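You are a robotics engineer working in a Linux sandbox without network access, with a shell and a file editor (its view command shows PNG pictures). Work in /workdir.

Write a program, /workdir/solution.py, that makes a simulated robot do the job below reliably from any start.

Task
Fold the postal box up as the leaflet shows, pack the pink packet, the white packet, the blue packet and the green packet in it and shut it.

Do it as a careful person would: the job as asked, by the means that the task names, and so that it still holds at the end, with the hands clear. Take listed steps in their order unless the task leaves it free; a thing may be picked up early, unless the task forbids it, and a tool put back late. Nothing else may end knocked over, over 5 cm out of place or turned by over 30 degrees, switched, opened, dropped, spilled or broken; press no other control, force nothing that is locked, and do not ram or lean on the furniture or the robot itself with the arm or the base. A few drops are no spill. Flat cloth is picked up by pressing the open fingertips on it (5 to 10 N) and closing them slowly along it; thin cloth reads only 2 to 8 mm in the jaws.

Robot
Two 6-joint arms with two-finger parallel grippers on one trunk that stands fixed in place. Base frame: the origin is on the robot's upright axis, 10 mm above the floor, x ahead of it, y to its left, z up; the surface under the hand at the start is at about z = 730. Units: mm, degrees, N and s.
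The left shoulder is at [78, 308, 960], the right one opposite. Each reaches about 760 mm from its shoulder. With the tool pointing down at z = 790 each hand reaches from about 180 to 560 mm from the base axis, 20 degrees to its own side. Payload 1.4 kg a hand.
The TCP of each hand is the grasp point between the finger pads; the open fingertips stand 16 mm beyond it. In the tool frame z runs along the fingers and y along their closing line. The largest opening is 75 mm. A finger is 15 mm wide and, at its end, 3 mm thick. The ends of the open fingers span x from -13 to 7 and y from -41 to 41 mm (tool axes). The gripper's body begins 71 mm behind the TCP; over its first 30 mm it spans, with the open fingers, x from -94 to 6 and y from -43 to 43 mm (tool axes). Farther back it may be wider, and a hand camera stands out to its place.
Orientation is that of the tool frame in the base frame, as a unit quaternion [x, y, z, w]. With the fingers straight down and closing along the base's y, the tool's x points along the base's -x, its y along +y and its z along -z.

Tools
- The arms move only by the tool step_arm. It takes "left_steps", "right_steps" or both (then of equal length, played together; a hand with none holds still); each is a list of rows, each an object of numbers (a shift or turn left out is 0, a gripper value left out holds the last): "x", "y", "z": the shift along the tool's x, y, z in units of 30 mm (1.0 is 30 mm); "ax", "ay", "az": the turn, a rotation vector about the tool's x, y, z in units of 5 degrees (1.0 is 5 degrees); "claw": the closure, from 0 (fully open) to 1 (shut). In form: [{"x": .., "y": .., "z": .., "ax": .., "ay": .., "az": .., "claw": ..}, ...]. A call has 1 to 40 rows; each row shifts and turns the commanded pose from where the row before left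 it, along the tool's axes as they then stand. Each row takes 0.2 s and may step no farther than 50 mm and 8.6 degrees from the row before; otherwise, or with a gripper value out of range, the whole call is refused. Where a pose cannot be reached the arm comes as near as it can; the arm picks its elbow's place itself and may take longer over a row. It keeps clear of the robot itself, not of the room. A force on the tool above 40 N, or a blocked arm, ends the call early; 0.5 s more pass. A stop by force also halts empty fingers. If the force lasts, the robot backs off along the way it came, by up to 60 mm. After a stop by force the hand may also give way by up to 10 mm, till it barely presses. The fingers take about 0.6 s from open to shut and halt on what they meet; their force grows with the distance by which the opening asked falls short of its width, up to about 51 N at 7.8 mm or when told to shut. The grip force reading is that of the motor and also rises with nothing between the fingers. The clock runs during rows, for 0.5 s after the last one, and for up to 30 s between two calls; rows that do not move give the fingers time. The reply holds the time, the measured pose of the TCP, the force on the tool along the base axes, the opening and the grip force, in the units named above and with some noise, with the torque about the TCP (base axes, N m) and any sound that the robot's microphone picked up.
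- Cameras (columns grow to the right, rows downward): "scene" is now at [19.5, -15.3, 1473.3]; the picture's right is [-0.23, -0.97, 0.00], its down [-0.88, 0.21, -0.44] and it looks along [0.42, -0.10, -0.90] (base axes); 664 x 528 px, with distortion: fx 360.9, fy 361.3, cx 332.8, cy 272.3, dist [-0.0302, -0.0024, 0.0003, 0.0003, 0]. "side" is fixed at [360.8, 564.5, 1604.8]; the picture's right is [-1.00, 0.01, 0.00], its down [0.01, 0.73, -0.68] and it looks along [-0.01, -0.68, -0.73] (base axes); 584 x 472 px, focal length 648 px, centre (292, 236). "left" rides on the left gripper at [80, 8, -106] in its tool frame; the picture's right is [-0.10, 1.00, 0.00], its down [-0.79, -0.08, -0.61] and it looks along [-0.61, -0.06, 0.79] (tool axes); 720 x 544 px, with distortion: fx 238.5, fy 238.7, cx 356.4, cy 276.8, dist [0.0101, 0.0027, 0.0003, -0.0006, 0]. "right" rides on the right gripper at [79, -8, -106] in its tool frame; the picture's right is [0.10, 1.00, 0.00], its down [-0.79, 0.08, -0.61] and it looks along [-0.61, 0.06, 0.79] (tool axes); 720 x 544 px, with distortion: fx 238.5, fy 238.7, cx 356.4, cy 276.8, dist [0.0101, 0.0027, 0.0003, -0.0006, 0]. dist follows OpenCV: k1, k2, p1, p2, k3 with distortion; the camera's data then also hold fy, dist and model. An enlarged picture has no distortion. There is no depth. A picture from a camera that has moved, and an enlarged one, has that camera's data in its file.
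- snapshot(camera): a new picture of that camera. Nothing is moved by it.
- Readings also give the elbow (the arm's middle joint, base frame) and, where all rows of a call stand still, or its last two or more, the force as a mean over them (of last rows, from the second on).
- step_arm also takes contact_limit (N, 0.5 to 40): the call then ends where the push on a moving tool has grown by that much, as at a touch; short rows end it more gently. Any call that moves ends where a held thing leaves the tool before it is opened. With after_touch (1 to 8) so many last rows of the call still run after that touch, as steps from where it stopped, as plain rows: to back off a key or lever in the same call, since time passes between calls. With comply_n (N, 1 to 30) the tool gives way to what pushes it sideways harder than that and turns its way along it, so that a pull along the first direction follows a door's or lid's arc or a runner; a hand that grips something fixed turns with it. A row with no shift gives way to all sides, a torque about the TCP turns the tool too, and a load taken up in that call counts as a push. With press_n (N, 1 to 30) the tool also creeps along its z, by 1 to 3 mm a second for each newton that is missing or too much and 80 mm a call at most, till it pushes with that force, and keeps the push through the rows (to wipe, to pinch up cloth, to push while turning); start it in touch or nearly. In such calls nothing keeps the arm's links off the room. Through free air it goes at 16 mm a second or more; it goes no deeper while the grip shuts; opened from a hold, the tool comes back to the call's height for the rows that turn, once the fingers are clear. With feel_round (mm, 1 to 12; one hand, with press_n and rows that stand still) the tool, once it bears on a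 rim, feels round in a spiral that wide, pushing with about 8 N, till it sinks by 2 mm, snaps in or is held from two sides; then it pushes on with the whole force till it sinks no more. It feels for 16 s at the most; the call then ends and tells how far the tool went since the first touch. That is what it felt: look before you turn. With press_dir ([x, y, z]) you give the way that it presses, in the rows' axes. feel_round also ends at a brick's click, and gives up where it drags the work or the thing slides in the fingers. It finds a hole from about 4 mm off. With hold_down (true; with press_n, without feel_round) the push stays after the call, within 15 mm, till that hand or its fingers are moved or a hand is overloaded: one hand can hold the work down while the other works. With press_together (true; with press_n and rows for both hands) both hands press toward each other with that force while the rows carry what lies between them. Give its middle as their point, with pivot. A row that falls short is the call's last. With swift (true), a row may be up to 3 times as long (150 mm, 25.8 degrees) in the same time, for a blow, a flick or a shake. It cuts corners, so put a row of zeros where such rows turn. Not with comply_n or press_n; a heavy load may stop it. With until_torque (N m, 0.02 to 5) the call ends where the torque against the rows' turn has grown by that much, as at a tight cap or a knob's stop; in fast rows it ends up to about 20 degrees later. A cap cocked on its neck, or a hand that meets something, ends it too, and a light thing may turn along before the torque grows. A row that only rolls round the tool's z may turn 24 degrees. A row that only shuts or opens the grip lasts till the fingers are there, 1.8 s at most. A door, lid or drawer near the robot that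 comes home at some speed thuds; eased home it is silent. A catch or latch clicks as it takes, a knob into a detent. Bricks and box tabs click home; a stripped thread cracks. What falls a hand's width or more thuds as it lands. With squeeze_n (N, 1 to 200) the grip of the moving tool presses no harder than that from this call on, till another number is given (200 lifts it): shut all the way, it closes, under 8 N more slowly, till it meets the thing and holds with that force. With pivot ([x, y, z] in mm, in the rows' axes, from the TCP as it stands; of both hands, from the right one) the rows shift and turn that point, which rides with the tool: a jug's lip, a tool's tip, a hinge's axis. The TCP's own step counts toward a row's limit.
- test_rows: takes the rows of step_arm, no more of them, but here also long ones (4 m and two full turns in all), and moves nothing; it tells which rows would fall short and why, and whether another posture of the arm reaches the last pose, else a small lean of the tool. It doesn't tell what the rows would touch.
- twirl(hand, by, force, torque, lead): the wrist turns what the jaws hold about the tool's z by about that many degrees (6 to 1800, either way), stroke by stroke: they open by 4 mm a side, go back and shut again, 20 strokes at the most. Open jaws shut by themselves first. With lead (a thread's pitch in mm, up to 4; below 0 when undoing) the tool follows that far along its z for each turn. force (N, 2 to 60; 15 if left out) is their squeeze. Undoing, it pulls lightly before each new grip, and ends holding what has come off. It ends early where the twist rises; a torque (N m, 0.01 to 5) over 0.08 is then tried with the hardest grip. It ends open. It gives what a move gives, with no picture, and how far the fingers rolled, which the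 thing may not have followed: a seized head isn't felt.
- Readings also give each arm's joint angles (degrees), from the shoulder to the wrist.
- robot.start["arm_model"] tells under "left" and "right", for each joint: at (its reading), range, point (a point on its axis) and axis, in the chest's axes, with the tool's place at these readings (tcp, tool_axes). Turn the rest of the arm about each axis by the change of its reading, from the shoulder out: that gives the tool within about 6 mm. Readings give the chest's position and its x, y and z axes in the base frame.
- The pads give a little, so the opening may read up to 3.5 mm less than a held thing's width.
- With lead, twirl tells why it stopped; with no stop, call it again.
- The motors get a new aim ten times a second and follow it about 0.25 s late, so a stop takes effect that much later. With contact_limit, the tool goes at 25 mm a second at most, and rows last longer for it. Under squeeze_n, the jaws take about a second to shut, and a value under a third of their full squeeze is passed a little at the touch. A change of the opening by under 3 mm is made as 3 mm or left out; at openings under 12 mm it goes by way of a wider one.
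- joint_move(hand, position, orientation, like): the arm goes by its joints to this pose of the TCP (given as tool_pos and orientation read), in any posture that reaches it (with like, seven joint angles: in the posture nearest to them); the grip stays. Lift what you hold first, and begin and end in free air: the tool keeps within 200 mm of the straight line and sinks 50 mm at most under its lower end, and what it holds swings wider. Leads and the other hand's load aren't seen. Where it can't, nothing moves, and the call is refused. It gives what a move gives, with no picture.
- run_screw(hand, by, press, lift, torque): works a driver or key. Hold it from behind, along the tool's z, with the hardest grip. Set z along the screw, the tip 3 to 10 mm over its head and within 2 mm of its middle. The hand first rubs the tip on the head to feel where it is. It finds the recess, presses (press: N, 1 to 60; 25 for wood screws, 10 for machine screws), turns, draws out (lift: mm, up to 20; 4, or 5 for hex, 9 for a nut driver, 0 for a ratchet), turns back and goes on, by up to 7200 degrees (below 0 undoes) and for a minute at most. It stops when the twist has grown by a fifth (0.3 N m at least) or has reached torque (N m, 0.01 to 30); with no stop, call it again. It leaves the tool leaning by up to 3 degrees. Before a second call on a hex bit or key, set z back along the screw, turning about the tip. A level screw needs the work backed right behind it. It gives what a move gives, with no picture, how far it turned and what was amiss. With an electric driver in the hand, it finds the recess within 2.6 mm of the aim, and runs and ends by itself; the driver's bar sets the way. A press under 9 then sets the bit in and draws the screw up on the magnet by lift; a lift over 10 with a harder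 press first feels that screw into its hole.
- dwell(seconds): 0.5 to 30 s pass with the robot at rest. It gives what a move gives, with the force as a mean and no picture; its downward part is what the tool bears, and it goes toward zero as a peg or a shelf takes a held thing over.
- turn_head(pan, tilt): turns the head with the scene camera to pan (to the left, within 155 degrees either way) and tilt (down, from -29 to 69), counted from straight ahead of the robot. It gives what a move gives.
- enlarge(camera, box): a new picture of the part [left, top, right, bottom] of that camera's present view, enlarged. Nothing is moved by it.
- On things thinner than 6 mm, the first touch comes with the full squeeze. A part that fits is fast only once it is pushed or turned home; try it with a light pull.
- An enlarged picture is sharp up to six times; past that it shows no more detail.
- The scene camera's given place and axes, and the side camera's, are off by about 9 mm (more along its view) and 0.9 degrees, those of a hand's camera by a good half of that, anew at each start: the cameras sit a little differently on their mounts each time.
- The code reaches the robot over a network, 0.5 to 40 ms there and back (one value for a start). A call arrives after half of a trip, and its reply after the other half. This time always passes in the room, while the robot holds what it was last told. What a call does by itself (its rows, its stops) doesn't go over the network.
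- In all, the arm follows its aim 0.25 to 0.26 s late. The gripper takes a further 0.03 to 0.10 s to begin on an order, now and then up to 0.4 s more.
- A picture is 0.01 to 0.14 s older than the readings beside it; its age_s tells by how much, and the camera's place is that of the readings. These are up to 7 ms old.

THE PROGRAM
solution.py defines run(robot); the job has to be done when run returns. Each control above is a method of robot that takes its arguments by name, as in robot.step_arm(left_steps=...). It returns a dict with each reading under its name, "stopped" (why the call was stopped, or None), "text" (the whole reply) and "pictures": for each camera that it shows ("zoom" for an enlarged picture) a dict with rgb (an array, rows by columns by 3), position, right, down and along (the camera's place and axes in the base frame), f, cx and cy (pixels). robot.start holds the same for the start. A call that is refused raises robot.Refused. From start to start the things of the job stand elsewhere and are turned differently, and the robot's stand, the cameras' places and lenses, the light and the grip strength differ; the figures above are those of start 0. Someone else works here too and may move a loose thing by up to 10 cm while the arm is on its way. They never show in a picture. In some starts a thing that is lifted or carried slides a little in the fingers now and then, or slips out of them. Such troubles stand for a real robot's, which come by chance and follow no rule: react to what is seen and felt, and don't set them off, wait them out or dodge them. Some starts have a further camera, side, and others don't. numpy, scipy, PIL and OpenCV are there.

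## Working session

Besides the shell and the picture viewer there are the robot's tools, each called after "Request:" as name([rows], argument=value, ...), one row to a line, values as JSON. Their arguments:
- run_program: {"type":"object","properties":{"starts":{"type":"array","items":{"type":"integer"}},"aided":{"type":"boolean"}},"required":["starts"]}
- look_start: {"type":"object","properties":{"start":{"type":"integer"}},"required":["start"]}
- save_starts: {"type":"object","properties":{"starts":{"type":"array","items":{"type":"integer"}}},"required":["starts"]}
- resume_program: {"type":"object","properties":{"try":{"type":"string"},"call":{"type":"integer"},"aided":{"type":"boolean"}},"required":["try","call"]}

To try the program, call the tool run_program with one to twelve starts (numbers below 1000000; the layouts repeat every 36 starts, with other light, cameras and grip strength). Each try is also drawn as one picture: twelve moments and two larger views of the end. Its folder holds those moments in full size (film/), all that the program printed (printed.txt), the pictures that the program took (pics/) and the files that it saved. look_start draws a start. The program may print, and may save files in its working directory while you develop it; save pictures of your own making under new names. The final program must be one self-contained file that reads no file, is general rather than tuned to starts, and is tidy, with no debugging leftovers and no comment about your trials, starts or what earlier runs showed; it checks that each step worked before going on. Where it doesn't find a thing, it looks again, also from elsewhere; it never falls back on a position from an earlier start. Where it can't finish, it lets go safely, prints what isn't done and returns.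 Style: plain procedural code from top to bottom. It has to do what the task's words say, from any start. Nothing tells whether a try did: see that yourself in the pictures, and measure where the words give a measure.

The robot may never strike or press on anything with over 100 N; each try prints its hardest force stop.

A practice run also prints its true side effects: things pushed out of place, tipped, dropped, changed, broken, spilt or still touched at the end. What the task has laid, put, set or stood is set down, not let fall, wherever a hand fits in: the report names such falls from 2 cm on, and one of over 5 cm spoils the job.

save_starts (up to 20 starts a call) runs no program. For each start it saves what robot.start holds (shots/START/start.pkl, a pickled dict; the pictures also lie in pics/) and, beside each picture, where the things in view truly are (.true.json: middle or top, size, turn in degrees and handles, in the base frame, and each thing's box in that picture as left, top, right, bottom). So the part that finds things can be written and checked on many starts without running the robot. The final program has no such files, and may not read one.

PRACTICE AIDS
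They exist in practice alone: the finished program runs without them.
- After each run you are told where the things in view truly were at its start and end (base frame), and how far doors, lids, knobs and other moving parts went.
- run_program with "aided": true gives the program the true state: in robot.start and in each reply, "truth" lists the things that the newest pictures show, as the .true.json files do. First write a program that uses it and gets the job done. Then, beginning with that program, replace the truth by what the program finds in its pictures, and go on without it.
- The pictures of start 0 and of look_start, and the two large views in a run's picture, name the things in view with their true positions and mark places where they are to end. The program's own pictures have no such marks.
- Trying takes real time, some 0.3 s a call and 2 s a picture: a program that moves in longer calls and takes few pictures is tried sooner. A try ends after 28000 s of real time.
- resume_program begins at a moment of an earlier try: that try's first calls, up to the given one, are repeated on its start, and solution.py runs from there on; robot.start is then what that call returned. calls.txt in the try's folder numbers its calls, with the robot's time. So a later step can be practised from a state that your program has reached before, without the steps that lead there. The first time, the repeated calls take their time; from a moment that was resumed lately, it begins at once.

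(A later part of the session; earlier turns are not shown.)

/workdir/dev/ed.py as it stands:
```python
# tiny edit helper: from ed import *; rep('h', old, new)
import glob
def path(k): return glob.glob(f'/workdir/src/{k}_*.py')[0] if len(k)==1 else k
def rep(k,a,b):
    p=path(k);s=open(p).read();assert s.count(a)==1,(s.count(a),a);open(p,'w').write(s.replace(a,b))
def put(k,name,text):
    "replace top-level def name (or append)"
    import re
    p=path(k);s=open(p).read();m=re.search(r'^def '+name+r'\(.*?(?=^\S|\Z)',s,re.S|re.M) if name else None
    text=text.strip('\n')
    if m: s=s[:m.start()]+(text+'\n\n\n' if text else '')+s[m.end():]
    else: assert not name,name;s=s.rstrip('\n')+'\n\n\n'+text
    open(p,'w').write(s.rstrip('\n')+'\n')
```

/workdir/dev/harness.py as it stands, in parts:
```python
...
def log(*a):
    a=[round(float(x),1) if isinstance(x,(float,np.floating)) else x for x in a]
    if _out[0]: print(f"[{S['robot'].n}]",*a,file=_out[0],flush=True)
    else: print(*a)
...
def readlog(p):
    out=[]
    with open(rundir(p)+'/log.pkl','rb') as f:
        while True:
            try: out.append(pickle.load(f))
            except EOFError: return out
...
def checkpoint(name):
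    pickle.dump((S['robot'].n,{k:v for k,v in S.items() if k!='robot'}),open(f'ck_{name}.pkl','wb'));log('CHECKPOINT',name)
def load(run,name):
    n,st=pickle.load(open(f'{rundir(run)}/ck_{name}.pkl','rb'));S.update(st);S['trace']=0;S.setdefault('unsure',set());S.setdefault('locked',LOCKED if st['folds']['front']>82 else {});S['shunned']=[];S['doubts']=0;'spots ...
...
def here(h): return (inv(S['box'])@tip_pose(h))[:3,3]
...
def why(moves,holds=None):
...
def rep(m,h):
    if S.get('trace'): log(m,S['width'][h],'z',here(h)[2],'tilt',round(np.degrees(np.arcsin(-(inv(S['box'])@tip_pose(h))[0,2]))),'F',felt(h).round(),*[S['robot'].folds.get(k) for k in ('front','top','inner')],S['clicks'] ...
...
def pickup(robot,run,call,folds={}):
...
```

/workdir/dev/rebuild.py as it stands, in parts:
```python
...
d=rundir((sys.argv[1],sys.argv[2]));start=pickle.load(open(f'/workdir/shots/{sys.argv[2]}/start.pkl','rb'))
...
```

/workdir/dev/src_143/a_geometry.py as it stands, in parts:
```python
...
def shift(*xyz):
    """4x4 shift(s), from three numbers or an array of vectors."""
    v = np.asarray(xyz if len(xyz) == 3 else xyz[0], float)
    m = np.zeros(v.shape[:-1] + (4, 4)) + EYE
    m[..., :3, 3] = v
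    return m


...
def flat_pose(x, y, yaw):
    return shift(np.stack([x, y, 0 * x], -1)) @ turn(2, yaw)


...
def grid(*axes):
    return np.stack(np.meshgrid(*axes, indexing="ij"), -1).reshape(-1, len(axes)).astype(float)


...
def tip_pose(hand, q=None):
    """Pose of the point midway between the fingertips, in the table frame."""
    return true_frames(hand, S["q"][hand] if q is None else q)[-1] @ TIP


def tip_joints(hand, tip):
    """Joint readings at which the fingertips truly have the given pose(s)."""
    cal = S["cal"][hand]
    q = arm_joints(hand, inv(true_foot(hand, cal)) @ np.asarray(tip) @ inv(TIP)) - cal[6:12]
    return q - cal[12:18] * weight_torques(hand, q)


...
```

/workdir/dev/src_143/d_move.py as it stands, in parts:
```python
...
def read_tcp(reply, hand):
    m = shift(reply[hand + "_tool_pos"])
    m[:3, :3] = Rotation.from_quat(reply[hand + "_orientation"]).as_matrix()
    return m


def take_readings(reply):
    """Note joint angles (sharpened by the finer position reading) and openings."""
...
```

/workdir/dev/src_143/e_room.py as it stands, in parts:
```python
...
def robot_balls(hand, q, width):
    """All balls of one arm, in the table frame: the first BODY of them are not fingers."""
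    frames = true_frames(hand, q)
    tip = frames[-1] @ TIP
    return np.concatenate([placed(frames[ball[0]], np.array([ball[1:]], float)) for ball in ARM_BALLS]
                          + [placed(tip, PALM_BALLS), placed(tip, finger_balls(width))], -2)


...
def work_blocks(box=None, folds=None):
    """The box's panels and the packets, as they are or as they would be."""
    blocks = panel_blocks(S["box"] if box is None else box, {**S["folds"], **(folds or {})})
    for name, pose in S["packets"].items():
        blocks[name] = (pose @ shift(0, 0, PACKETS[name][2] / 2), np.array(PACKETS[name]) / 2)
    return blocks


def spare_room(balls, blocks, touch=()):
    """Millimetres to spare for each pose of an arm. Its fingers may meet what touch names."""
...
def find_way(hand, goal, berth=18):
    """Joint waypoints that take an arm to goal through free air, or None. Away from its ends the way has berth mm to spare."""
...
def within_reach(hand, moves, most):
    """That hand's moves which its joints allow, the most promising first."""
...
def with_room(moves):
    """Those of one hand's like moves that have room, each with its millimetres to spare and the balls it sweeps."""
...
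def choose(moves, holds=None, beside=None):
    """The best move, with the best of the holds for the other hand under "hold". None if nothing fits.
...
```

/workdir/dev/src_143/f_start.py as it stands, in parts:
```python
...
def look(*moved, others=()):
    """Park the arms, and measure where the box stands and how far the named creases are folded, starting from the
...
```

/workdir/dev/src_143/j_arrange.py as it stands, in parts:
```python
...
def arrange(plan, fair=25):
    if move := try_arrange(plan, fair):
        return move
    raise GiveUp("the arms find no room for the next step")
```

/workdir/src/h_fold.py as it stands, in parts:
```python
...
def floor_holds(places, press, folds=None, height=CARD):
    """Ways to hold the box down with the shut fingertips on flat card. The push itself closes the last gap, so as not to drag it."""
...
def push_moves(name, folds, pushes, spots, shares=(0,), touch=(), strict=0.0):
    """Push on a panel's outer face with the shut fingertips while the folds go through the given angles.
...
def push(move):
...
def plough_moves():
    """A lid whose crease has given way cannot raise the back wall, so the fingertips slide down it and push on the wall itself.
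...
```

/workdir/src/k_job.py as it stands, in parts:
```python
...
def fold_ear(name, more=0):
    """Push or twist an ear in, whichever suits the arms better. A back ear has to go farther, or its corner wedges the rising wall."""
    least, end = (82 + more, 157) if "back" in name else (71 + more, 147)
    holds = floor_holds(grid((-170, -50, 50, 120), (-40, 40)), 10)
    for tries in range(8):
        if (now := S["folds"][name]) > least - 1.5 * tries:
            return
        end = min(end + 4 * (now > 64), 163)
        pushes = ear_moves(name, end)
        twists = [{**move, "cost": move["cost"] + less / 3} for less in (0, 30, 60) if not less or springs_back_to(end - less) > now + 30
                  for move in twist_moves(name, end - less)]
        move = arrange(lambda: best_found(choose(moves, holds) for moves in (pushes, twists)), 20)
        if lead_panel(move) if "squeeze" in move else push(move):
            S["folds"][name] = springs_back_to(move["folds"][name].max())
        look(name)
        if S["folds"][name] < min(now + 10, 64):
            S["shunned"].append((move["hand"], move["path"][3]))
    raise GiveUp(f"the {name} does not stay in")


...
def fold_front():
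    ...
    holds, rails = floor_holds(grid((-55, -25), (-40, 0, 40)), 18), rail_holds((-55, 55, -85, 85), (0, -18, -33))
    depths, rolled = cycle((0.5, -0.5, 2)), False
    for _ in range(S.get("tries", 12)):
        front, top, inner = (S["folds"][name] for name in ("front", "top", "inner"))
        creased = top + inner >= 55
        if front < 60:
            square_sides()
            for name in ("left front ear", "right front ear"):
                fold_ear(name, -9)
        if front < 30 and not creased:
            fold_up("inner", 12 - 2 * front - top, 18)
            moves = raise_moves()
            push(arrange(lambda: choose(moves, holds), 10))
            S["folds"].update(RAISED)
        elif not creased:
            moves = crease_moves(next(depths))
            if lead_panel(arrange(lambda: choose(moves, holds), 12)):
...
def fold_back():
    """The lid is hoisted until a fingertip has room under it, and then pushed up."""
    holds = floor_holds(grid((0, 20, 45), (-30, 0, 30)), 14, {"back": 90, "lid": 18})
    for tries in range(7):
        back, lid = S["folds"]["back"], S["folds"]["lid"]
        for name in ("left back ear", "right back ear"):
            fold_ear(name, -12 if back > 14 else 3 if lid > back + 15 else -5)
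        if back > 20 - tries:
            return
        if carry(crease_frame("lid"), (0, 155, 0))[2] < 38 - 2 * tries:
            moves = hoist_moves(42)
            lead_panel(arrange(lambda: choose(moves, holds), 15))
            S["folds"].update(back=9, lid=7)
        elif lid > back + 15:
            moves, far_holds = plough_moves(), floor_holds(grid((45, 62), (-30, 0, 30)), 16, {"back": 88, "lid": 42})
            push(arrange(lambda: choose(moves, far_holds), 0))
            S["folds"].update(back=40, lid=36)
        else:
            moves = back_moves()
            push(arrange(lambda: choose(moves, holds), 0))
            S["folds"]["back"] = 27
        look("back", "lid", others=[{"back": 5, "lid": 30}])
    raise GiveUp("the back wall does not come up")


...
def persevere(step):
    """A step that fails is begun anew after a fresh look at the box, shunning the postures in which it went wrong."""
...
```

```bash
cd /workdir/dev; cat > e_.py <<'E'
from ed import *
rep('k','''            moves, far_holds = plough_moves(), floor_holds(grid((45, 62), (-30, 0, 30)), 16, {"back": 88, "lid": 42})
            push(arrange(lambda: choose(moves, far_holds), 0))
''','''            moves, on_front = plough_moves(), floor_holds(grid([87], (-30, 0, 30)), 16, {"back": 88, "lid": 42}, 48)
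            push(arrange(lambda: choose(moves, on_front), 0))
''')
E
python3 e_.py; cat > q_.py <<'E'
exec(open('/workdir/dev/harness.py').read())
from multiprocessing import Pool
def f(d):
    L=[]
    try:
        with open(d+'/looks.pkl','rb') as fh:
            while True: x=pickle.load(fh);x.pop('picture');L.append(x)
    except Exception: pass
    for a,b in zip(L,L[1:]):
        if tuple(b['moved'])==('back','lid'):
            t=a['true'];return (min(t.get('left back ear',99),t.get('right back ear',99)),round(min(a['folds']['left back ear'],a['folds']['right back ear'])),b['true'].get('back'),b['true'].get('lid'),d[-12:])
R=[r for r in Pool(8).map(f,[d for d in sorted(glob.glob('/workdir/runs/1[0-4]*')) if not '/147' in d]) if r]
print(len(R))
for r in sorted(R)[:24]: print(r)
print('others bad',[r for r in sorted(R)[24:] if r[3]>3])
print(np.bincount([r[1] for r in R])[74:])
E
timeout 200 python3 q_.py
cd ..; cat > solution.py <<'E'
exec(open('/workdir/dev/harness.py').read())
def run(robot):
    robot=pickup(robot,(145,428),1492,{**LOCKED,'left back ear':88,'right back ear':85,'lid':34,'flap':58,'left wing':91,'right wing':86})
    S['trace']=1;S['watch']=('left back ear','right back ear')
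    moves, on_front = plough_moves(), floor_holds(grid([87], (-30, 0, 30)), 16, {"back": 88, "lid": 42}, 48)
    push(arrange(lambda: choose(moves, on_front), 0))
    S["folds"].update(back=40, lid=36)
    look("back", "lid", others=[{"back": 5, "lid": 30}])
    log('true',robot.folds)
E
```

```text
35
(78.1, 81, 6.8, 9.4, '139_start376')
(80.4, 79, 11.7, -0.7, '/112_start34')
(81.0, 79, 12.4, -0.7, '/112_start16')
(81.1, 80, 12.7, -0.7, '143_start399')
(81.7, 81, 12.1, -0.7, '139_start382')
(81.8, 81, 13.0, -0.7, '143_start404')
(81.8, 82, 13.1, -0.6, '139_start374')
(82.0, 83, 12.1, -0.7, '/112_start30')
(82.0, 84, 12.3, -0.8, '139_start375')
(82.3, 82, 12.7, -0.7, '139_start379')
(82.5, 81, 12.6, -0.7, '139_start373')
(82.7, 81, 12.6, -0.7, '143_start397')
(82.7, 82, 13.1, -0.6, '139_start377')
(82.7, 84, 12.4, -0.7, '112_start176')
(82.9, 83, 12.4, -0.8, '139_start383')
(82.9, 85, 12.2, -0.7, '143_start406')
(83.0, 82, 13.0, -0.7, '139_start378')
(83.0, 84, 12.9, -0.8, '143_start403')
(83.1, 82, 12.9, -0.7, '/112_start11')
(83.1, 82, 12.9, -0.7, '143_start398')
(83.1, 83, 12.9, -0.6, '143_start407')
(83.2, 82, 12.7, -0.7, '139_start380')
(83.2, 82, 12.8, -0.7, '112_start236')
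(83.2, 82, 13.1, -0.6, '143_start402')
others bad []
[ 0  0  0  0  0  2  1  6 11  7  4  2  1  0  1]
```

Request:
resume_program(try="145_start428", call=1492, aided=true)

```text
start 428: the program ran to its end; ended at 3109 s after 50 calls; force stops 0; side effects: none; picture: runs/148_start428/film.png
truly, at the start (base frame, mm): postal box middle [484.0, -273.0, 735.0], turned -177.0 degrees; packet middle [406.0, 177.0, 746.0], turned 61.0 degrees; postal box inside top [484.0, -275.0, 736.0], turned -177.0 degrees; packet middle [414.0, -19.0, 743.0], turned 80.0 degrees; packet middle [475.0, 67.0, 744.0], turned -33.0 degrees; packet middle [599.0, 100.0, 747.0], turned 126.0 degrees; postal box right front ear middle [348.0, -163.0, 735.0], turned to -0.0 degrees (shut 90.0, open 0.0); postal box right side middle [354.0, -280.0, 735.0], turned to 0.0 degrees (shut 90.0, open 0.0); postal box front wall middle [478.0, -158.0, 735.0], turned to -0.0 degrees (shut 90.0, open 0.0); postal box wall top middle [477.0, -130.0, 735.0], turned to -0.0 degrees (shut 90.0, open 0.0); postal box inner wall middle [475.0, -104.0, 735.0], turned to 0.0 degrees (shut 90.0, open 0.0); link lead middle [498.0, 370.0, 736.0]; postal box right back ear middle [360.0, -395.0, 735.0], turned to 0.0 degrees (shut 90.0, open 0.0); postal box back wall middle [490.0, -389.0, 735.0], turned to -0.0 degrees (shut 90.0, open 0.0); link lead middle [476.0, 257.0, 736.0]; postal box left front ear middle [609.0, -150.0, 735.0], turned to -0.0 degrees (shut 90.0, open 0.0)
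truly, at the end (base frame, mm): postal box middle [432.0, 52.0, 735.0], turned 173.0 degrees; packet middle [406.0, 187.0, 746.0], turned 55.0 degrees; postal box inside top [431.0, 50.0, 736.0], turned 173.0 degrees; packet middle [281.0, -657.0, 743.0], turned -58.0 degrees; packet middle [521.0, 171.0, 744.0], turned -16.0 degrees; packet middle [599.0, 100.0, 747.0], turned 126.0 degrees; postal box lid flap middle [402.0, -203.0, 880.0], turned to 58.3 degrees (shut 90.0, open 0.0); link lead middle [498.0, 370.0, 736.0]; postal box right lid wing middle [307.0, -124.0, 815.0], turned to 86.2 degrees (shut 90.0, open 0.0)
truly, parts that move: postal box right front ear turns from 90 (shut) to 0 (open) degrees: -0 at the start, -0 to -0 on the way, -0 at the end; postal box right side turns from 90 (shut) to 0 (open) degrees: 0 at the start, 0 to 90.6 on the way, 90.6 at the end; postal box front wall turns from 90 (shut) to 0 (open) degrees: -0 at the start, -0 to 90.5 on the way, 89.4 at the end; postal box wall top turns from 90 (shut) to 0 (open) degrees: -0 at the start, -0 to 85 on the way, 85 at the end; postal box inner wall turns from 90 (shut) to 0 (open) degrees: 0 at the start, 0 to 97.7 on the way, 94.1 at the end; postal box right back ear turns from 90 (shut) to 0 (open) degrees: 0 at the start, 0 to 85.4 on the way, 85.3 at the end; postal box back wall turns from 90 (shut) to 0 (open) degrees: -0 at the start, -0 to 16.7 on the way, 4.5 at the end; postal box left front ear turns from 90 (shut) to 0 (open) degrees: -0 at the start, -0 to 90.8 on the way, 89.6 at the end
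```

```bash
cd /workdir; d=$(ls -d runs/* | sort | tail -1); echo $d; cat $d/o.txt | cut -c1-420
```

```text
runs/148_start428
[1494] settle False 0.1
[1495] settle False 0.1
[1500] pickup [ 423.4 -156.6   56.3] front 90 top 78 inner 102 back 2 lid 26 flap 58 RS 89 RFE 90 RBE 85 RW 86 LS 89 LFE 90 LBE 81 LW 92
[1502] look [ 424. -156.   56.] err [ 0.6  0.1 -0.1] 0.91 1.00 
[1502] place [430. -50.  78.] -0.6 70 overhang -40.0
[1503] tow [ 423.7 -156.    56.2] ('left', array([430., -50.,  78.]), 60) []
[1513] look [428. -55.  77.] err [-0.4  0.3 -0. ] 0.90 1.00 inner 102/98 RS 89/91
[1513] push right 4.9
[1522] 2 back 2/nan lid 26/26 LBE nan RBE nan | err 0 2 -1 | F 1 -1 -0 w 0 38 | box 0 -0 0 0
[1523] 3 back 8/nan lid 52/52 LBE nan RBE nan | err 2 -1 1 | F 1 -0 1 w 0 38 | box 0 -0 0 0
[1524] 4 back 11/12 lid 66/66 LBE nan RBE nan | err 1 0 1 | F 1 0 -1 w 0 38 | box 0 -0 0 0
[1525] 5 back 13/14 lid 74/73 LBE 81 RBE nan | err -1 0 -1 | F 3 -0 -2 w 0 38 | box 0 -0 0 0
[1527] 6 back 16/15 lid 76/76 LBE 81 RBE 85 | err -1 1 -1 | F 5 -0 -1 w 0 38 | box 0 -0 0 0
[1528] 7 back 22/16 lid 72/82 LBE 81 RBE 85 | err 1 -1 1 | F 6 -0 -1 w 0 38 | box 0 -0 0 0
[1530] 8 back 38/16 lid 52/90 LBE 83 RBE 85 | err -0 -2 2 | F 8 -0 -3 w 0 38 | box 0 -0 0 0
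[1531] 9 back 55/17 lid 35/90 LBE 89 RBE 85 | err -7 -1 -2 | F 13 0 -6 w 0 38 | box 4 -0 0 0
[1532] 10 back 70/5 lid 10/49 LBE nan RBE nan | err 19 -1 10 | F 1 0 1 w 0 38 | box 96 12 6 0
[1533] 11 back 86/5 lid 0/48 LBE nan RBE nan | err 1 1 3 | F 2 -0 -2 w 0 38 | box 96 12 6 0
[1534] 11 back 86/5 lid 0/48 LBE 89 RBE nan | err 3 1 0 | F 2 -0 -1 w 0 38 | box 96 12 6 0
[1540] look [437.  42.  84.] err [0.4 0.5 0.4] 0.86 1.00 top 78/85 inner 102/94 back 6/4 lid 39/44
[1542] look [437.  42.  84.] err [0.3 0.7 0.5] 0.89 1.00 top 78/85 inner 102/94 back 5/4 lid 40/44
[1542] true {'flap': 58.3, 'left wing': 91.7, 'lid': 43.5, 'right wing': 86.2, 'left back ear': 89.0, 'back': 4.5, 'right back ear': 85.3, 'right side': 90.6, 'top': 85.0, 'inner': 94.1, 'front': 89.4, 'left front ear': 89.6, 'left side': 89.0}
```

```bash
cd /workdir/dev; cat > e_.py <<'E'
from ed import *
put('h','plough_moves','''
def low_back_moves():
    """A lid whose crease has given way only raises the back wall if it is pushed close to that crease, so the fingertips slide down it first.
    A step: the angles of wall and lid, the fingertips' place out from the lid's crease, and the push."""
    back, lid, outs, pushes = np.array([
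        (S["folds"]["back"], S["folds"]["lid"], 155, 0), (8, 52, 135, 1), (11, 66, 105, 1.5), (12, 70, 72, 2), (13, 72, 45, 2.5), (14, 72, 28, 3),
        (15, 72, 16, 3.5), (24, 64, 17, 4), (36, 58, 18, 4.5), (49, 52, 18, 4.5), (62, 50, 18, 4.5), (75, 50, 18, 4.5), (87, 50, 18, 4.5)]).T
    return push_moves("lid", {"back": np.maximum(back, back[0]), "lid": lid}, pushes, [(0, outs), (-25, outs), (25, outs)], (0, 0.3), ("flap", "back"))
''')
rep('k','plough_moves()','low_back_moves()')
rep('k','{"back": 88, "lid": 42}','{"back": 87, "lid": 48}')
rep('k','(82 + more, 157) if "back" in name else (71 + more, 147)','(81 + more, 157) if "back" in name else (70 + more, 147)')
rep('k','least - 1.5 * tries:','least - tries ** 2 / 4:')
rep('k','fold_ear(name, -9)','fold_ear(name, -8)')
rep('k','-12 if back > 14 else 3 if lid > back + 15 else -5','-11 if back > 14 else 3 if lid > back + 15 else -1.5')
E
python3 e_.py; cd ..; sed -i 's/plough_moves/low_back_moves/; s/"back": 88, "lid": 42/"back": 87, "lid": 48/' solution.py
```

```text
(no output)
```

Request:
resume_program(try="145_start428", call=1492, aided=true)

```text
start 428: the program ran to its end; ended at 3043 s after 37 calls; force stops 0; side effects: none; picture: runs/149_start428/film.png
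truly, at the start (base frame, mm): postal box middle [484.0, -273.0, 735.0], turned -177.0 degrees; packet middle [406.0, 177.0, 746.0], turned 61.0 degrees; postal box inside top [484.0, -275.0, 736.0], turned -177.0 degrees; packet middle [414.0, -19.0, 743.0], turned 80.0 degrees; packet middle [475.0, 67.0, 744.0], turned -33.0 degrees; packet middle [599.0, 100.0, 747.0], turned 126.0 degrees; postal box right front ear middle [348.0, -163.0, 735.0], turned to -0.0 degrees (shut 90.0, open 0.0); postal box right side middle [354.0, -280.0, 735.0], turned to 0.0 degrees (shut 90.0, open 0.0); postal box front wall middle [478.0, -158.0, 735.0], turned to -0.0 degrees (shut 90.0, open 0.0); postal box wall top middle [477.0, -130.0, 735.0], turned to -0.0 degrees (shut 90.0, open 0.0); postal box inner wall middle [475.0, -104.0, 735.0], turned to 0.0 degrees (shut 90.0, open 0.0); link lead middle [498.0, 370.0, 736.0]; postal box right back ear middle [360.0, -395.0, 735.0], turned to 0.0 degrees (shut 90.0, open 0.0); postal box back wall middle [490.0, -389.0, 735.0], turned to -0.0 degrees (shut 90.0, open 0.0); link lead middle [476.0, 257.0, 736.0]; postal box left front ear middle [609.0, -150.0, 735.0], turned to -0.0 degrees (shut 90.0, open 0.0)
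truly, at the end (base frame, mm): postal box middle [435.0, -118.0, 735.0], turned 143.0 degrees; packet middle [406.0, 177.0, 746.0], turned 61.0 degrees; postal box inside top [434.0, -120.0, 736.0], turned 143.0 degrees; packet middle [281.0, -657.0, 743.0], turned -58.0 degrees; packet middle [521.0, 171.0, 744.0], turned -16.0 degrees; packet middle [599.0, 100.0, 747.0], turned 126.0 degrees; postal box lid flap middle [318.0, -271.0, 934.0], turned to 58.4 degrees (shut 90.0, open 0.0); postal box left lid wing middle [423.0, -301.0, 849.0], turned to 91.7 degrees (shut 90.0, open 0.0); postal box lid middle [333.0, -252.0, 839.0], turned to 34.1 degrees (shut 90.0, open 0.0); postal box right lid wing middle [261.0, -177.0, 849.0], turned to 86.2 degrees (shut 90.0, open 0.0); link lead middle [498.0, 370.0, 736.0]; postal box back wall middle [367.0, -207.0, 747.0], turned to 31.6 degrees (shut 90.0, open 0.0); postal box left back ear middle [445.0, -237.0, 759.0], turned to 89.0 degrees (shut 90.0, open 0.0)
truly, parts that move: postal box right front ear turns from 90 (shut) to 0 (open) degrees: -0 at the start, -0 to -0 on the way, -0 at the end; postal box right side turns from 90 (shut) to 0 (open) degrees: 0 at the start, 0 to 90.3 on the way, 89.9 at the end; postal box front wall turns from 90 (shut) to 0 (open) degrees: -0 at the start, -0 to 90.6 on the way, 89.4 at the end; postal box wall top turns from 90 (shut) to 0 (open) degrees: -0 at the start, -0 to 83.1 on the way, 83.1 at the end; postal box inner wall turns from 90 (shut) to 0 (open) degrees: 0 at the start, 0 to 97.7 on the way, 95.9 at the end; postal box right back ear turns from 90 (shut) to 0 (open) degrees: 0 at the start, 0 to 89.1 on the way, 86.5 at the end; postal box back wall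 turns from 90 (shut) to 0 (open) degrees: -0 at the start, -0 to 82.5 on the way, 31.6 at the end; postal box left front ear turns from 90 (shut) to 0 (open) degrees: -0 at the start, -0 to 90.9 on the way, 89.6 at the end
```

```bash
cd /workdir; d=$(ls -d runs/* | sort | tail -1); echo $d; cat $d/o.txt | cut -c1-420
```

```text
runs/149_start428
[1494] settle False 0.1
[1495] settle False 0.1
[1500] pickup [ 423.4 -156.6   56.3] front 90 top 78 inner 102 back 2 lid 26 flap 58 RS 89 RFE 90 RBE 85 RW 86 LS 89 LFE 90 LBE 81 LW 92
[1502] look [ 424. -156.   56.] err [0.8 0.3 0.1] 0.91 1.00 
[1502] push right 0.3
[1510] 2 back 2/nan lid 26/26 LBE nan RBE nan | err 1 1 1 | F 1 -1 -1 w 0 38 | box -1 -0 -0 0
[1511] 3 back 8/9 lid 52/52 LBE nan RBE nan | err 3 0 1 | F -2 1 1 w 0 39 | box -1 -0 -0 0
[1512] 4 back 11/12 lid 66/65 LBE nan RBE nan | err -1 -1 1 | F 1 0 -1 w 0 38 | box -1 -0 -0 0
[1513] 5 back 12/13 lid 70/69 LBE 81 RBE nan | err -1 2 -1 | F 3 -0 -1 w 0 39 | box -1 -0 -0 0
[1514] 6 back 13/15 lid 72/71 LBE 81 RBE 85 | err -0 0 -1 | F 4 -0 -2 w 0 39 | box -1 -0 -0 0
[1516] 7 back 14/15 lid 72/70 LBE 81 RBE 85 | err -1 -1 -0 | F 6 -1 -2 w 0 38 | box -1 -0 -0 0
[1517] 8 back 15/14 lid 72/54 LBE 81 RBE 85 | err -2 1 -2 | F 6 0 -2 w 0 38 | box -1 -0 -0 3
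[1518] 9 back 24/12 lid 64/50 LBE 81 RBE 85 | err 3 -3 4 | F 3 0 1 w 0 38 | box 1 -1 -0 9
[1519] 10 back 36/14 lid 58/50 LBE 81 RBE 85 | err -3 -3 -1 | F 8 0 -3 w 0 38 | box 1 -1 -0 10
[1520] 11 back 49/20 lid 52/49 LBE 81 RBE 85 | err -9 2 -8 | F 13 0 -5 w 0 38 | box 3 1 -1 9
[1521] 12 back 62/26 lid 50/45 LBE 82 RBE 85 | err -6 3 -8 | F 12 0 -4 w 0 38 | box 17 -0 -2 9
[1522] 13 back 75/30 lid 50/46 LBE 82 RBE 85 | err -8 10 -10 | F 13 -0 -4 w 0 38 | box 29 0 -5 8
[1523] 14 back 87/82 lid 50/38 LBE 89 RBE 89 | err 12 -0 6 | F 5 -1 -0 w 0 38 | box 29 0 -5 7
[1529] look [ 441. -129.   53.] err [-0.4 -0.1 -0.2] 0.92 1.00 top 78/83 inner 102/96 back 33/32 lid 33/34
[1529] true {'flap': 58.4, 'left wing': 91.7, 'lid': 34.1, 'right wing': 86.2, 'left back ear': 89.0, 'back': 31.6, 'right back ear': 86.5, 'top': 83.1, 'inner': 95.9, 'front': 89.4, 'left front ear': 89.6, 'left side': 88.9, 'right side': 89.9}
```

```bash
cd /workdir/dev; cat > e_.py <<'E'
from ed import *
rep('h','''(14, 72, 28, 3),
        (15, 72, 16, 3.5), (24, 64, 17, 4), (36, 58, 18, 4.5), (49, 52, 18, 4.5), (62, 50, 18, 4.5), (75, 50, 18, 4.5), (87, 50, 18, 4.5)]).T''','''(14, 72, 28, 3),
        (16, 70, 18, 3.5), (25, 62, 18, 4), (36, 56, 18, 4.5), (47, 50, 18, 4.5), (58, 47, 18, 4.5), (69, 45, 18, 4.5), (80, 44, 18, 4.5)]).T''')
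E
python3 e_.py; cat > q_.py <<'E'
exec(open('/workdir/dev/harness.py').read())
load(149,'1502')
moves=low_back_moves();t=time.time()
for pl in ((424,-156,56),(430,-50,78),(450,30,70),(400,-60,75)):
  S['box']=flat_pose(*pl);S['packets']={}
  for x in (30,45,60,70):
    h=floor_holds(grid([x], (-45, 0, 45)), 16, {"back": 80, "lid": 42})
    m=choose(moves,h);print(pl,x,m and (m['hand'],round(m['score']),round(m['hold']['score']),m['hold']['tips'][-1,:3,2]),len(with_room(within_reach('left',h,300))))
E
python3 q_.py
```

```text
(424, -156, 56) 30 None 0
(424, -156, 56) 45 ('right', 8, 25, array([-0.1, -0.4, -0.9])) 5
(424, -156, 56) 60 None 0
(424, -156, 56) 70 None 0
(430, -50, 78) 30 None 0
(430, -50, 78) 45 ('right', 17, 25, array([-0.3,  0. , -1. ])) 7
(430, -50, 78) 60 None 0
(430, -50, 78) 70 None 0
(450, 30, 70) 30 ('right', 13, 25, array([-0.3,  0. , -1. ])) 1
(450, 30, 70) 45 ('right', 19, 25, array([-0.3,  0. , -1. ])) 8
(450, 30, 70) 60 None 0
(450, 30, 70) 70 None 0
(400, -60, 75) 30 None 0
(400, -60, 75) 45 ('right', 15, 25, array([-0.3,  0. , -1. ])) 7
(400, -60, 75) 60 None 0
(400, -60, 75) 70 None 0
```

```bash
cd /workdir/dev; cat > e_.py <<'E'
from ed import *
rep('k','''            moves, on_front = low_back_moves(), floor_holds(grid([87], (-30, 0, 30)), 16, {"back": 87, "lid": 48}, 48)
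            push(arrange(lambda: choose(moves, on_front), 0))
            S["folds"].update(back=40, lid=36)
''','''            moves, far_holds = low_back_moves(), floor_holds(grid((40, 46), (-40, 0, 40)), 16, {"back": 80, "lid": 42})
            push(arrange(lambda: choose(moves, far_holds), 0))
            S["folds"].update(back=32, lid=34)
''')
E
python3 e_.py; cd ..; cat > solution.py <<'E'
exec(open('/workdir/dev/harness.py').read())
def run(robot):
    robot=pickup(robot,(145,428),1492,{**LOCKED,'left back ear':88,'right back ear':85,'lid':34,'flap':58,'left wing':91,'right wing':86})
    S['trace']=1;S['watch']=('left back ear','right back ear')
    try:
        for i,f in enumerate((fold_back,pack_all,shut_lid)):
            persevere(f);log('DONE',i,robot.folds);checkpoint(f's{i+7}')
    except (GiveUp,robot.Refused) as e: log('GIVEUP',e)
E
```

```text
(no output)
```

Request:
resume_program(try="145_start428", call=1492, aided=true)

```text
start 428: the program ran to its end; ended at 3087 s after 61 calls; force stops 0; side effects: post box lid is still touched; picture: runs/150_start428/film.png
truly, at the start (base frame, mm): postal box middle [484.0, -273.0, 735.0], turned -177.0 degrees; packet middle [406.0, 177.0, 746.0], turned 61.0 degrees; postal box inside top [484.0, -275.0, 736.0], turned -177.0 degrees; packet middle [414.0, -19.0, 743.0], turned 80.0 degrees; packet middle [475.0, 67.0, 744.0], turned -33.0 degrees; packet middle [599.0, 100.0, 747.0], turned 126.0 degrees; postal box right front ear middle [348.0, -163.0, 735.0], turned to -0.0 degrees (shut 90.0, open 0.0); postal box right side middle [354.0, -280.0, 735.0], turned to 0.0 degrees (shut 90.0, open 0.0); postal box front wall middle [478.0, -158.0, 735.0], turned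 to -0.0 degrees (shut 90.0, open 0.0); postal box wall top middle [477.0, -130.0, 735.0], turned to -0.0 degrees (shut 90.0, open 0.0); postal box inner wall middle [475.0, -104.0, 735.0], turned to 0.0 degrees (shut 90.0, open 0.0); link lead middle [498.0, 370.0, 736.0]; postal box right back ear middle [360.0, -395.0, 735.0], turned to 0.0 degrees (shut 90.0, open 0.0); postal box back wall middle [490.0, -389.0, 735.0], turned to -0.0 degrees (shut 90.0, open 0.0); link lead middle [476.0, 257.0, 736.0]; postal box left front ear middle [609.0, -150.0, 735.0], turned to -0.0 degrees (shut 90.0, open 0.0)
truly, at the end (base frame, mm): postal box middle [462.0, -61.0, 735.0], turned 162.0 degrees; packet middle [406.0, 177.0, 746.0], turned 61.0 degrees; postal box inside top [462.0, -63.0, 736.0], turned 162.0 degrees; packet middle [281.0, -657.0, 743.0], turned -58.0 degrees; packet middle [521.0, 171.0, 744.0], turned -16.0 degrees; packet middle [599.0, 100.0, 747.0], turned 126.0 degrees; postal box lid flap middle [400.0, -247.0, 919.0], turned to 58.4 degrees (shut 90.0, open 0.0); postal box lid middle [408.0, -225.0, 823.0], turned to 56.4 degrees (shut 90.0, open 0.0); postal box right lid wing middle [315.0, -177.0, 833.0], turned to 85.9 degrees (shut 90.0, open 0.0); postal box left lid wing middle [509.0, -242.0, 833.0], turned to 91.6 degrees (shut 90.0, open 0.0); postal box back wall middle [426.0, -171.0, 739.0], turned to 10.4 degrees (shut 90.0, open 0.0); postal box right back ear middle [358.0, -122.0, 759.0], turned to 85.3 degrees (shut 90.0, open 0.0); postal box left back ear middle [510.0, -170.0, 759.0], turned to 90.1 degrees (shut 90.0, open 0.0); postal box right side middle [361.0, -28.0, 759.0], turned to 90.3 degrees (shut 90.0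, open 0.0); postal box left side middle [564.0, -95.0, 759.0], turned to 88.7 degrees (shut 90.0, open 0.0); postal box wall top middle [490.0, 23.0, 783.0], turned to 81.4 degrees (shut 90.0, open 0.0)
truly, parts that move: postal box right front ear turns from 90 (shut) to 0 (open) degrees: -0 at the start, -0 to -0 on the way, -0 at the end; postal box right side turns from 90 (shut) to 0 (open) degrees: 0 at the start, 0 to 90.3 on the way, 90.3 at the end; postal box front wall turns from 90 (shut) to 0 (open) degrees: -0 at the start, -0 to 89.5 on the way, 89.5 at the end; postal box wall top turns from 90 (shut) to 0 (open) degrees: -0 at the start, -0 to 81.4 on the way, 81.4 at the end; postal box inner wall turns from 90 (shut) to 0 (open) degrees: 0 at the start, 0 to 97.7 on the way, 97.7 at the end; postal box right back ear turns from 90 (shut) to 0 (open) degrees: 0 at the start, 0 to 86.8 on the way, 85.3 at the end; postal box back wall turns from 90 (shut) to 0 (open) degrees: -0 at the start, -0 to 22.2 on the way, 10.4 at the end; postal box left front ear turns from 90 (shut) to 0 (open) degrees: -0 at the start, -0 to 89.8 on the way, 89.6 at the end
The right arm stays where it is: the right arm finds no free way
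```

```bash
cd /workdir; d=$(ls -d runs/* | sort | tail -1); echo $d; cat $d/o.txt | cut -c1-200 | sed 's/ LBE nan RBE nan//'
```

```text
runs/150_start428
[1494] settle False 0.1
[1495] settle False 0.1
[1500] pickup [ 423.4 -156.6   56.3] front 90 top 78 inner 102 back 2 lid 26 flap 58 RS 89 RFE 90 RBE 85 RW 86 LS 89 LFE 90 LBE 81 LW 92
[1502] look [ 424. -156.   56.] err [ 0.9 -0.2 -0.2] 0.91 1.00 
[1502] push right 47.1
[1510] 2 LBE 80/81 LS 89/89 LBE 81 RBE nan | err 0 -2 0 | F 3 -2 -6 w 0 38 | box -1 0 0 0
[1511] 3 LBE 89/89 LS 90/89 LBE 89 RBE 85 | err -1 3 -1 | F -1 0 2 w 0 39 | box -1 0 0 0
[1512] 4 LBE 98/97 LS 89/89 LBE 97 RBE nan | err 1 -1 1 | F 0 -0 -0 w 0 38 | box 1 1 1 0
[1513] 5 LBE 107/99 LS 89/89 LBE 99 RBE nan | err 2 -1 2 | F 2 -2 -5 w 0 39 | box 5 3 2 0
[1514] 6 LBE 116/100 LS 88/89 LBE 100 RBE nan | err 1 -2 1 | F 2 -1 -4 w 0 39 | box 8 4 4 0
[1515] 7 LBE 125/100 LS 88/89 LBE 100 RBE nan | err 0 -3 1 | F 2 -1 -4 w 0 38 | box 9 3 4 0
[1516] 8 LBE 134/103 LS 87/89 LBE 103 RBE nan | err 1 -2 1 | F 1 -1 -4 w 0 38 | box 12 5 5 0
[1517] 9 LBE 143/105 LS 86/89 LBE 105 RBE nan | err 0 -1 1 | F 1 -1 -3 w 0 38 | box 14 5 6 0
[1518] 10 LBE 152/105 LS 86/89 LBE 105 RBE nan | err -1 -1 -0 | F 1 -1 -2 w 0 39 | box 16 6 7 0
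[1519] 11 LBE 161/105 LS 86/89 LBE 105 RBE nan | err -1 -1 -0 | F -0 -0 -1 w 0 38 | box 18 6 8 0
[1520] 11 LBE 161/106 LS 86/89 LBE 106 RBE nan | err 0 -0 1 | F 0 1 1 w 0 39 | box 18 6 8 0
[1526] look [ 430. -137.   65.] err [ 0.9 -0.   0.5] 0.90 1.00 inner 102/98 LBE 89/90
[1526] push right 4.2
[1533] 2 back 2/nan lid 26/26 LBE nan RBE 85 | err 2 2 -0 | F 0 -0 1 w 0 39 | box -1 0 -1 0
[1534] 3 back 8/nan lid 52/51 LBE nan RBE 85 | err -0 0 1 | F 3 -1 -1 w 0 38 | box 0 -0 0 0
[1535] 4 back 11/12 lid 66/66 | err 1 -1 2 | F 3 -0 -1 w 0 38 | box 0 -0 0 0
[1536] 5 back 12/13 lid 70/69 LBE nan RBE 85 | err 1 2 -2 | F 2 1 -1 w 0 38 | box 0 -0 0 0
[1537] 6 back 13/15 lid 72/71 LBE 90 RBE 85 | err 1 0 1 | F 3 0 -1 w 0 38 | box 0 -0 0 0
[1539] 7 back 14/15 lid 72/70 LBE 90 RBE 85 | err -0 0 -1 | F 4 -0 -1 w 0 38 | box 0 -0 0 0
[1540] 8 back 16/15 lid 70/69 LBE 90 RBE 85 | err -1 0 0 | F 6 -0 -2 w 0 38 | box 0 -0 0 0
[1541] 9 back 25/20 lid 62/69 LBE 90 RBE 85 | err -0 -1 0 | F 5 1 -1 w 0 38 | box 0 -0 0 0
[1542] 10 back 36/22 lid 56/80 LBE 90 RBE 85 | err 0 -2 0 | F 5 0 -0 w 0 38 | box 0 -0 0 0
[1543] 11 back 47/21 lid 50/87 LBE 90 RBE 85 | err -1 -2 2 | F 7 -0 -2 w 0 38 | box 0 -0 0 0
[1544] 12 back 58/21 lid 47/87 LBE 90 RBE 86 | err -8 -4 -4 | F 13 0 -6 w 0 38 | box 4 -2 1 0
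[1545] 13 back 69/21 lid 45/87 LBE 90 RBE 86 | err -6 -4 -3 | F 16 1 -6 w 0 38 | box 16 -7 6 0
[1546] 14 back 80/22 lid 44/87 LBE 90 RBE 87 | err -5 -8 -3 | F 18 3 -8 w 0 38 | box 30 -9 10 0
[1547] 14 back 80/22 lid 44/87 LBE 90 RBE 87 | err -3 -8 -1 | F 18 4 -8 w 0 38 | box 32 -10 10 0
[1551] AGAIN
[1553] GIVEUP the right arm finds no free way
```

```bash
cd /workdir/dev; cat > e_.py <<'E'
from ed import *
put('h','low_back_moves','''
def scoop_moves():
    """A lid whose crease has given way cannot raise the back wall, so the fingertips slide down it, push the wall itself from below,
    and leave along the lid. A step: the angles of wall and lid, the fingertips' place out from the lid's crease, and the push."""
    back, lid, outs, pushes = np.array([
        (S["folds"]["back"], S["folds"]["lid"], 155, 0), (8, 52, 135, 1), (11, 66, 105, 1.5), (12, 70, 72, 2), (13, 72, 45, 2.5), (14, 70, 22, 3),
        (17, 60, 3, 4), (23, 50, -6, 4.5), (36, 38, -11, 5), (52, 33, -11, 5), (68, 33, -11, 5), (84, 33, -11, 5),
        (62, 33, 20, 2), (50, 33, 80, 1), (40, 33, 155, 0)]).T
    return push_moves("lid", {"back": np.maximum(back, back[0]), "lid": lid}, pushes, [(0, outs), (-25, outs), (25, outs)], (0, 0.3), ("flap", "back"))
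''')
rep('k','low_back_moves()','scoop_moves()')
E
python3 e_.py; cat > q_.py <<'E'
exec(open('/workdir/dev/harness.py').read())
load(149,'1502')
moves=scoop_moves();t=time.time()
for pl in ((424,-156,56),(430,-137,65),(430,-50,78),(450,30,70),(400,-60,75),(480,60,65)):
    S['box']=flat_pose(*pl);S['packets']={}
    h=floor_holds(grid((40, 46), (-40, 0, 40)), 16, {"back": 80, "lid": 42})
    m=choose(moves,h);print(pl,m and (m['hand'],round(m['score']),m['tips'][9,:3,2],m['tips'][9,:3,0]));why(moves)
print(m and m['tips'][:,[0,2],3].round().tolist())
E
python3 q_.py | grep -v "why left"; for f in try_travel park travel find_way; do grep -h -A32 "^def $f(" ../src/*.py | awk 'NR>1 && /^def /{exit} {print}'; done
```

```text
(424, -156, 56) ('right', -6, array([ 0.8, -0. , -0.6]), array([0.3, 0.9, 0.4]))
why right reach 93 top 15 room 8 best -1 {'plate': 21, 'table body': 6, 'lid body': 27, 'right wing body': 2, 'flap body': 4} holds None
(430, -137, 65) ('right', 2, array([ 0.8, -0. , -0.6]), array([ 0.,  1., -0.]))
why right reach 107 top 9 room 17 best 13 {'lid body': 23, 'plate': 22, 'table body': 8, 'right wing body': 5, 'flap body': 2} holds None
(430, -50, 78) ('right', 12, array([ 0.8, -0. , -0.6]), array([ 0.,  1., -0.]))
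why right reach 110 top 9 room 28 best 17 {'lid body': 39, 'table body': 10, 'right wing body': 7, 'flap body': 3, 'plate': 1} holds None
(450, 30, 70) ('right', 12, array([ 0.8, -0. , -0.6]), array([ 0.,  1., -0.]))
why right reach 107 top 9 room 19 best 17 {'lid body': 38, 'plate': 5, 'table body': 8, 'flap body': 7, 'right wing body': 2} holds None
(400, -60, 75) ('right', 10, array([ 0.8, -0. , -0.6]), array([ 0.,  1., -0.]))
why right reach 103 top 13 room 17 best 16 {'plate': 15, 'lid body': 29, 'table body': 9, 'right wing body': 5, 'flap body': 2} holds None
(480, 60, 65) ('right', 12, array([ 0.8, -0. , -0.6]), array([ 0.,  1., -0.]))
why right reach 89 top 9 room 18 best 17 {'lid body': 39, 'table body': 10, 'flap body': 5, 'plate': 5, 'right wing body': 1} holds None
[[-326.0, 106.0], [-307.0, 64.0], [-282.0, 64.0], [-210.0, 123.0], [-165.0, 112.0], [-152.0, 82.0], [-145.0, 57.0], [-143.0, 35.0], [-141.0, 18.0], [-135.0, 14.0], [-129.0, 19.0], [-122.0, 28.0], [-113.0, 35.0], [-103.0, 40.0], [-115.0, 64.0], [-135.0, 117.0], [-177.0, 180.0], [-199.0, 182.0], [-218.0, 228.0]]
def try_travel(hand, goal):
    """Take an arm to joint angles goal through free air, giving things a wider berth after each stop. False if it does not get there."""
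    for berth in (18, 33, 48):
        if hand in S["unsure"]:
            settle(hand)
        way = find_way(hand, goal, berth) or find_way(hand, goal, 12)
        if way is None:
            break
        if follow(hand, joint_path([S["q"][hand], *way], 5)):
            return True
    S["shunned"] += [(hand, goal)] * 2
    return False


def park(*hands):
    for hand in sorted(hands, key=lambda hand: find_way(hand, PARKED) is None):
        if np.abs(S["want"][hand] - PARKED).max() > 2:
            travel(hand, PARKED)


# A move is a dict: hand, tips (fingertip poses in the box frame, the first in free air), widths,
# forces (box frame), touch, cost, and the folds or box poses that it brings about on the way.

def travel(hand, goal):
    if not try_travel(hand, goal):
        raise GiveUp(f"the {hand} arm finds no free way")


def find_way(hand, goal, berth=18):
    """Joint waypoints that take an arm to goal through free air, or None. Away from its ends the way has berth mm to spare."""
    blocks, other = work_blocks(), OTHER[hand]
    others = robot_balls(other, np.array([S["q"][other], aimed_joints(other)]), S["width"][other])

    def spare(path):
        balls = robot_balls(hand, path, S["width"][hand])
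        return np.minimum(spare_room(balls, blocks), ball_gaps(balls, others).min(-1) - 15)

    def free(a, b):
        path = joint_line(a, b, 1.5)
        from_ends = np.abs(path[:, None] - ends).max(-1)
        return (spare(path) > np.minimum((at_ends - 2 + 0.7 * from_ends).min(-1), berth)).all()

    ends = np.array([S["q"][hand], goal])
    at_ends = spare(ends)
    if free(*ends):
        return [goal]
    rng = np.random.default_rng(0)
    trees = [[ends[0]]], [[ends[1]]]
    for k in range(400):
        grown, facing = trees[k % 2], trees[1 - k % 2]
        branch = grown[rng.integers(len(grown))]
        q = branch[-1] + rng.uniform(0.3, 1.5) * rng.normal([0, -10, -6, 8, 0, 0], [8, 6, 8, 12, 8, 12])
        if joint_room(q) > 2 and q[1] > -35 and free(branch[-1], q):
            grown.append(branch + [q])
            for rest in sorted(facing, key=lambda way: norm(way[-1] - q))[:2] + facing[-1:]:
                if free(q, rest[-1]):
                    return (grown[-1] + rest[::-1])[::1 - 2 * (k % 2)][1:]
    return None
```

```bash
cd /workdir/dev; grep -c scoop_moves ../src/h_fold.py ../src/k_job.py; grep -h -A10 "^def slide(" ../src/*.py | awk 'NR>1 && /^def /{exit} {print}'; cat > q_.py <<'E'
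exec(open('/workdir/dev/harness.py').read())
load(150,'1526');S['folds'].update(back=32,lid=34)
class R: n=0
S['robot']=R
L=readlog(150)
for n,c,k,r in L[-4:]:
    take_readings(r);S['want']=dict(S['q']);S['aim']={h:read_tcp(r,h) for h in SIDE};print(n,c,here('right'),here('left'),S['width'])
T=tip_pose('right')
for d in (0,25,50,100):
    S['q']['right']=S['want']['right']=tip_joints('right',T@shift(0,0,-d));print(d,here('right'),find_way('right',PARKED,12) is not None,spare_room(robot_balls('right',S['q']['right'][None],20),work_blocks()))
E
python3 q_.py
```

```text
../src/h_fold.py:1
../src/k_job.py:1
def slide(hand, tips, step=10.0, force=(0, 0, 0), **options):
    """Take the fingertips in straight lines through the given poses, step mm a row."""
    poses = [tip_pose(hand, S["want"][hand])]
    for tip in np.reshape(tips, (-1, 4, 4)):
        poses += between(poses[-1], tip, step, min(6.0, step))
    path = tip_joints(hand, poses[1:])
    path = path[np.isfinite(path).all(1)]
    return len(path) > 0 and follow(hand, path, force, **options)


1550 step_arm [-132.7   -1.5  124.2] [46.9 33.9 68.2] {'left': 0.0, 'right': 0.0}
1551 step_arm [-132.7   -1.5  124.2] [491.4 423.3 313.2] {'left': 0.0, 'right': 0.0}
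1552 step_arm [-132.7   -1.5  124.2] [491.2 423.9 313.3] {'left': 20.0, 'right': 0.0}
1553 step_arm [-132.7   -1.4  124.7] [491.2 423.9 313.3] {'left': 20.0, 'right': 20.0}
0 [-132.7   -1.4  124.7] False [-34.]
25 [-151.6   -1.2  141. ] True [-34.4]
50 [-170.6   -1.1  157.3] True [-20.8]
100 [-208.4   -0.8  190. ] True [11.1]
```

Request:
resume_program(try="145_start428", call=1492, aided=true)

```text
start 428: the program ran to its end; ended at 3528 s after 251 calls; force stops 0; side effects: none; picture: runs/151_start428/film.png
truly, at the start (base frame, mm): postal box middle [484.0, -273.0, 735.0], turned -177.0 degrees; packet middle [406.0, 177.0, 746.0], turned 61.0 degrees; postal box inside top [484.0, -275.0, 736.0], turned -177.0 degrees; packet middle [414.0, -19.0, 743.0], turned 80.0 degrees; packet middle [475.0, 67.0, 744.0], turned -33.0 degrees; packet middle [599.0, 100.0, 747.0], turned 126.0 degrees; postal box right front ear middle [348.0, -163.0, 735.0], turned to -0.0 degrees (shut 90.0, open 0.0); postal box right side middle [354.0, -280.0, 735.0], turned to 0.0 degrees (shut 90.0, open 0.0); postal box front wall middle [478.0, -158.0, 735.0], turned to -0.0 degrees (shut 90.0, open 0.0); postal box wall top middle [477.0, -130.0, 735.0], turned to -0.0 degrees (shut 90.0, open 0.0); postal box inner wall middle [475.0, -104.0, 735.0], turned to 0.0 degrees (shut 90.0, open 0.0); link lead middle [498.0, 370.0, 736.0]; postal box right back ear middle [360.0, -395.0, 735.0], turned to 0.0 degrees (shut 90.0, open 0.0); postal box back wall middle [490.0, -389.0, 735.0], turned to -0.0 degrees (shut 90.0, open 0.0); link lead middle [476.0, 257.0, 736.0]; postal box left front ear middle [609.0, -150.0, 735.0], turned to -0.0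 degrees (shut 90.0, open 0.0)
truly, at the end (base frame, mm): postal box middle [393.0, -62.0, 735.0], turned 174.0 degrees; packet middle [353.0, -32.0, 749.0], turned -7.0 degrees; postal box inside top [392.0, -64.0, 736.0], turned 174.0 degrees; packet middle [436.0, -45.0, 746.0], turned -7.0 degrees; packet middle [345.0, -104.0, 747.0], turned -4.0 degrees; packet middle [433.0, -113.0, 750.0], turned 173.0 degrees; link lead middle [498.0, 370.0, 736.0]
truly, parts that move: postal box right front ear turns from 90 (shut) to 0 (open) degrees: -0 at the start, -0 to 89.6 on the way, 89.6 at the end; postal box right side turns from 90 (shut) to 0 (open) degrees: 0 at the start, 0 to 90.5 on the way, 89.6 at the end; postal box front wall turns from 90 (shut) to 0 (open) degrees: -0 at the start, -0 to 89.5 on the way, 89.5 at the end; postal box wall top turns from 90 (shut) to 0 (open) degrees: -0 at the start, -0 to 81.5 on the way, 81.5 at the end; postal box inner wall turns from 90 (shut) to 0 (open) degrees: 0 at the start, 0 to 97.7 on the way, 97.6 at the end; postal box right back ear turns from 90 (shut) to 0 (open) degrees: 0 at the start, 0 to 157.5 on the way, 89.4 at the end; postal box back wall turns from 90 (shut) to 0 (open) degrees: -0 at the start, -0 to 90.5 on the way, 87.6 at the end; postal box left front ear turns from 90 (shut) to 0 (open) degrees: -0 at the start, -0 to 89.8 on the way, 89.7 at the end
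```

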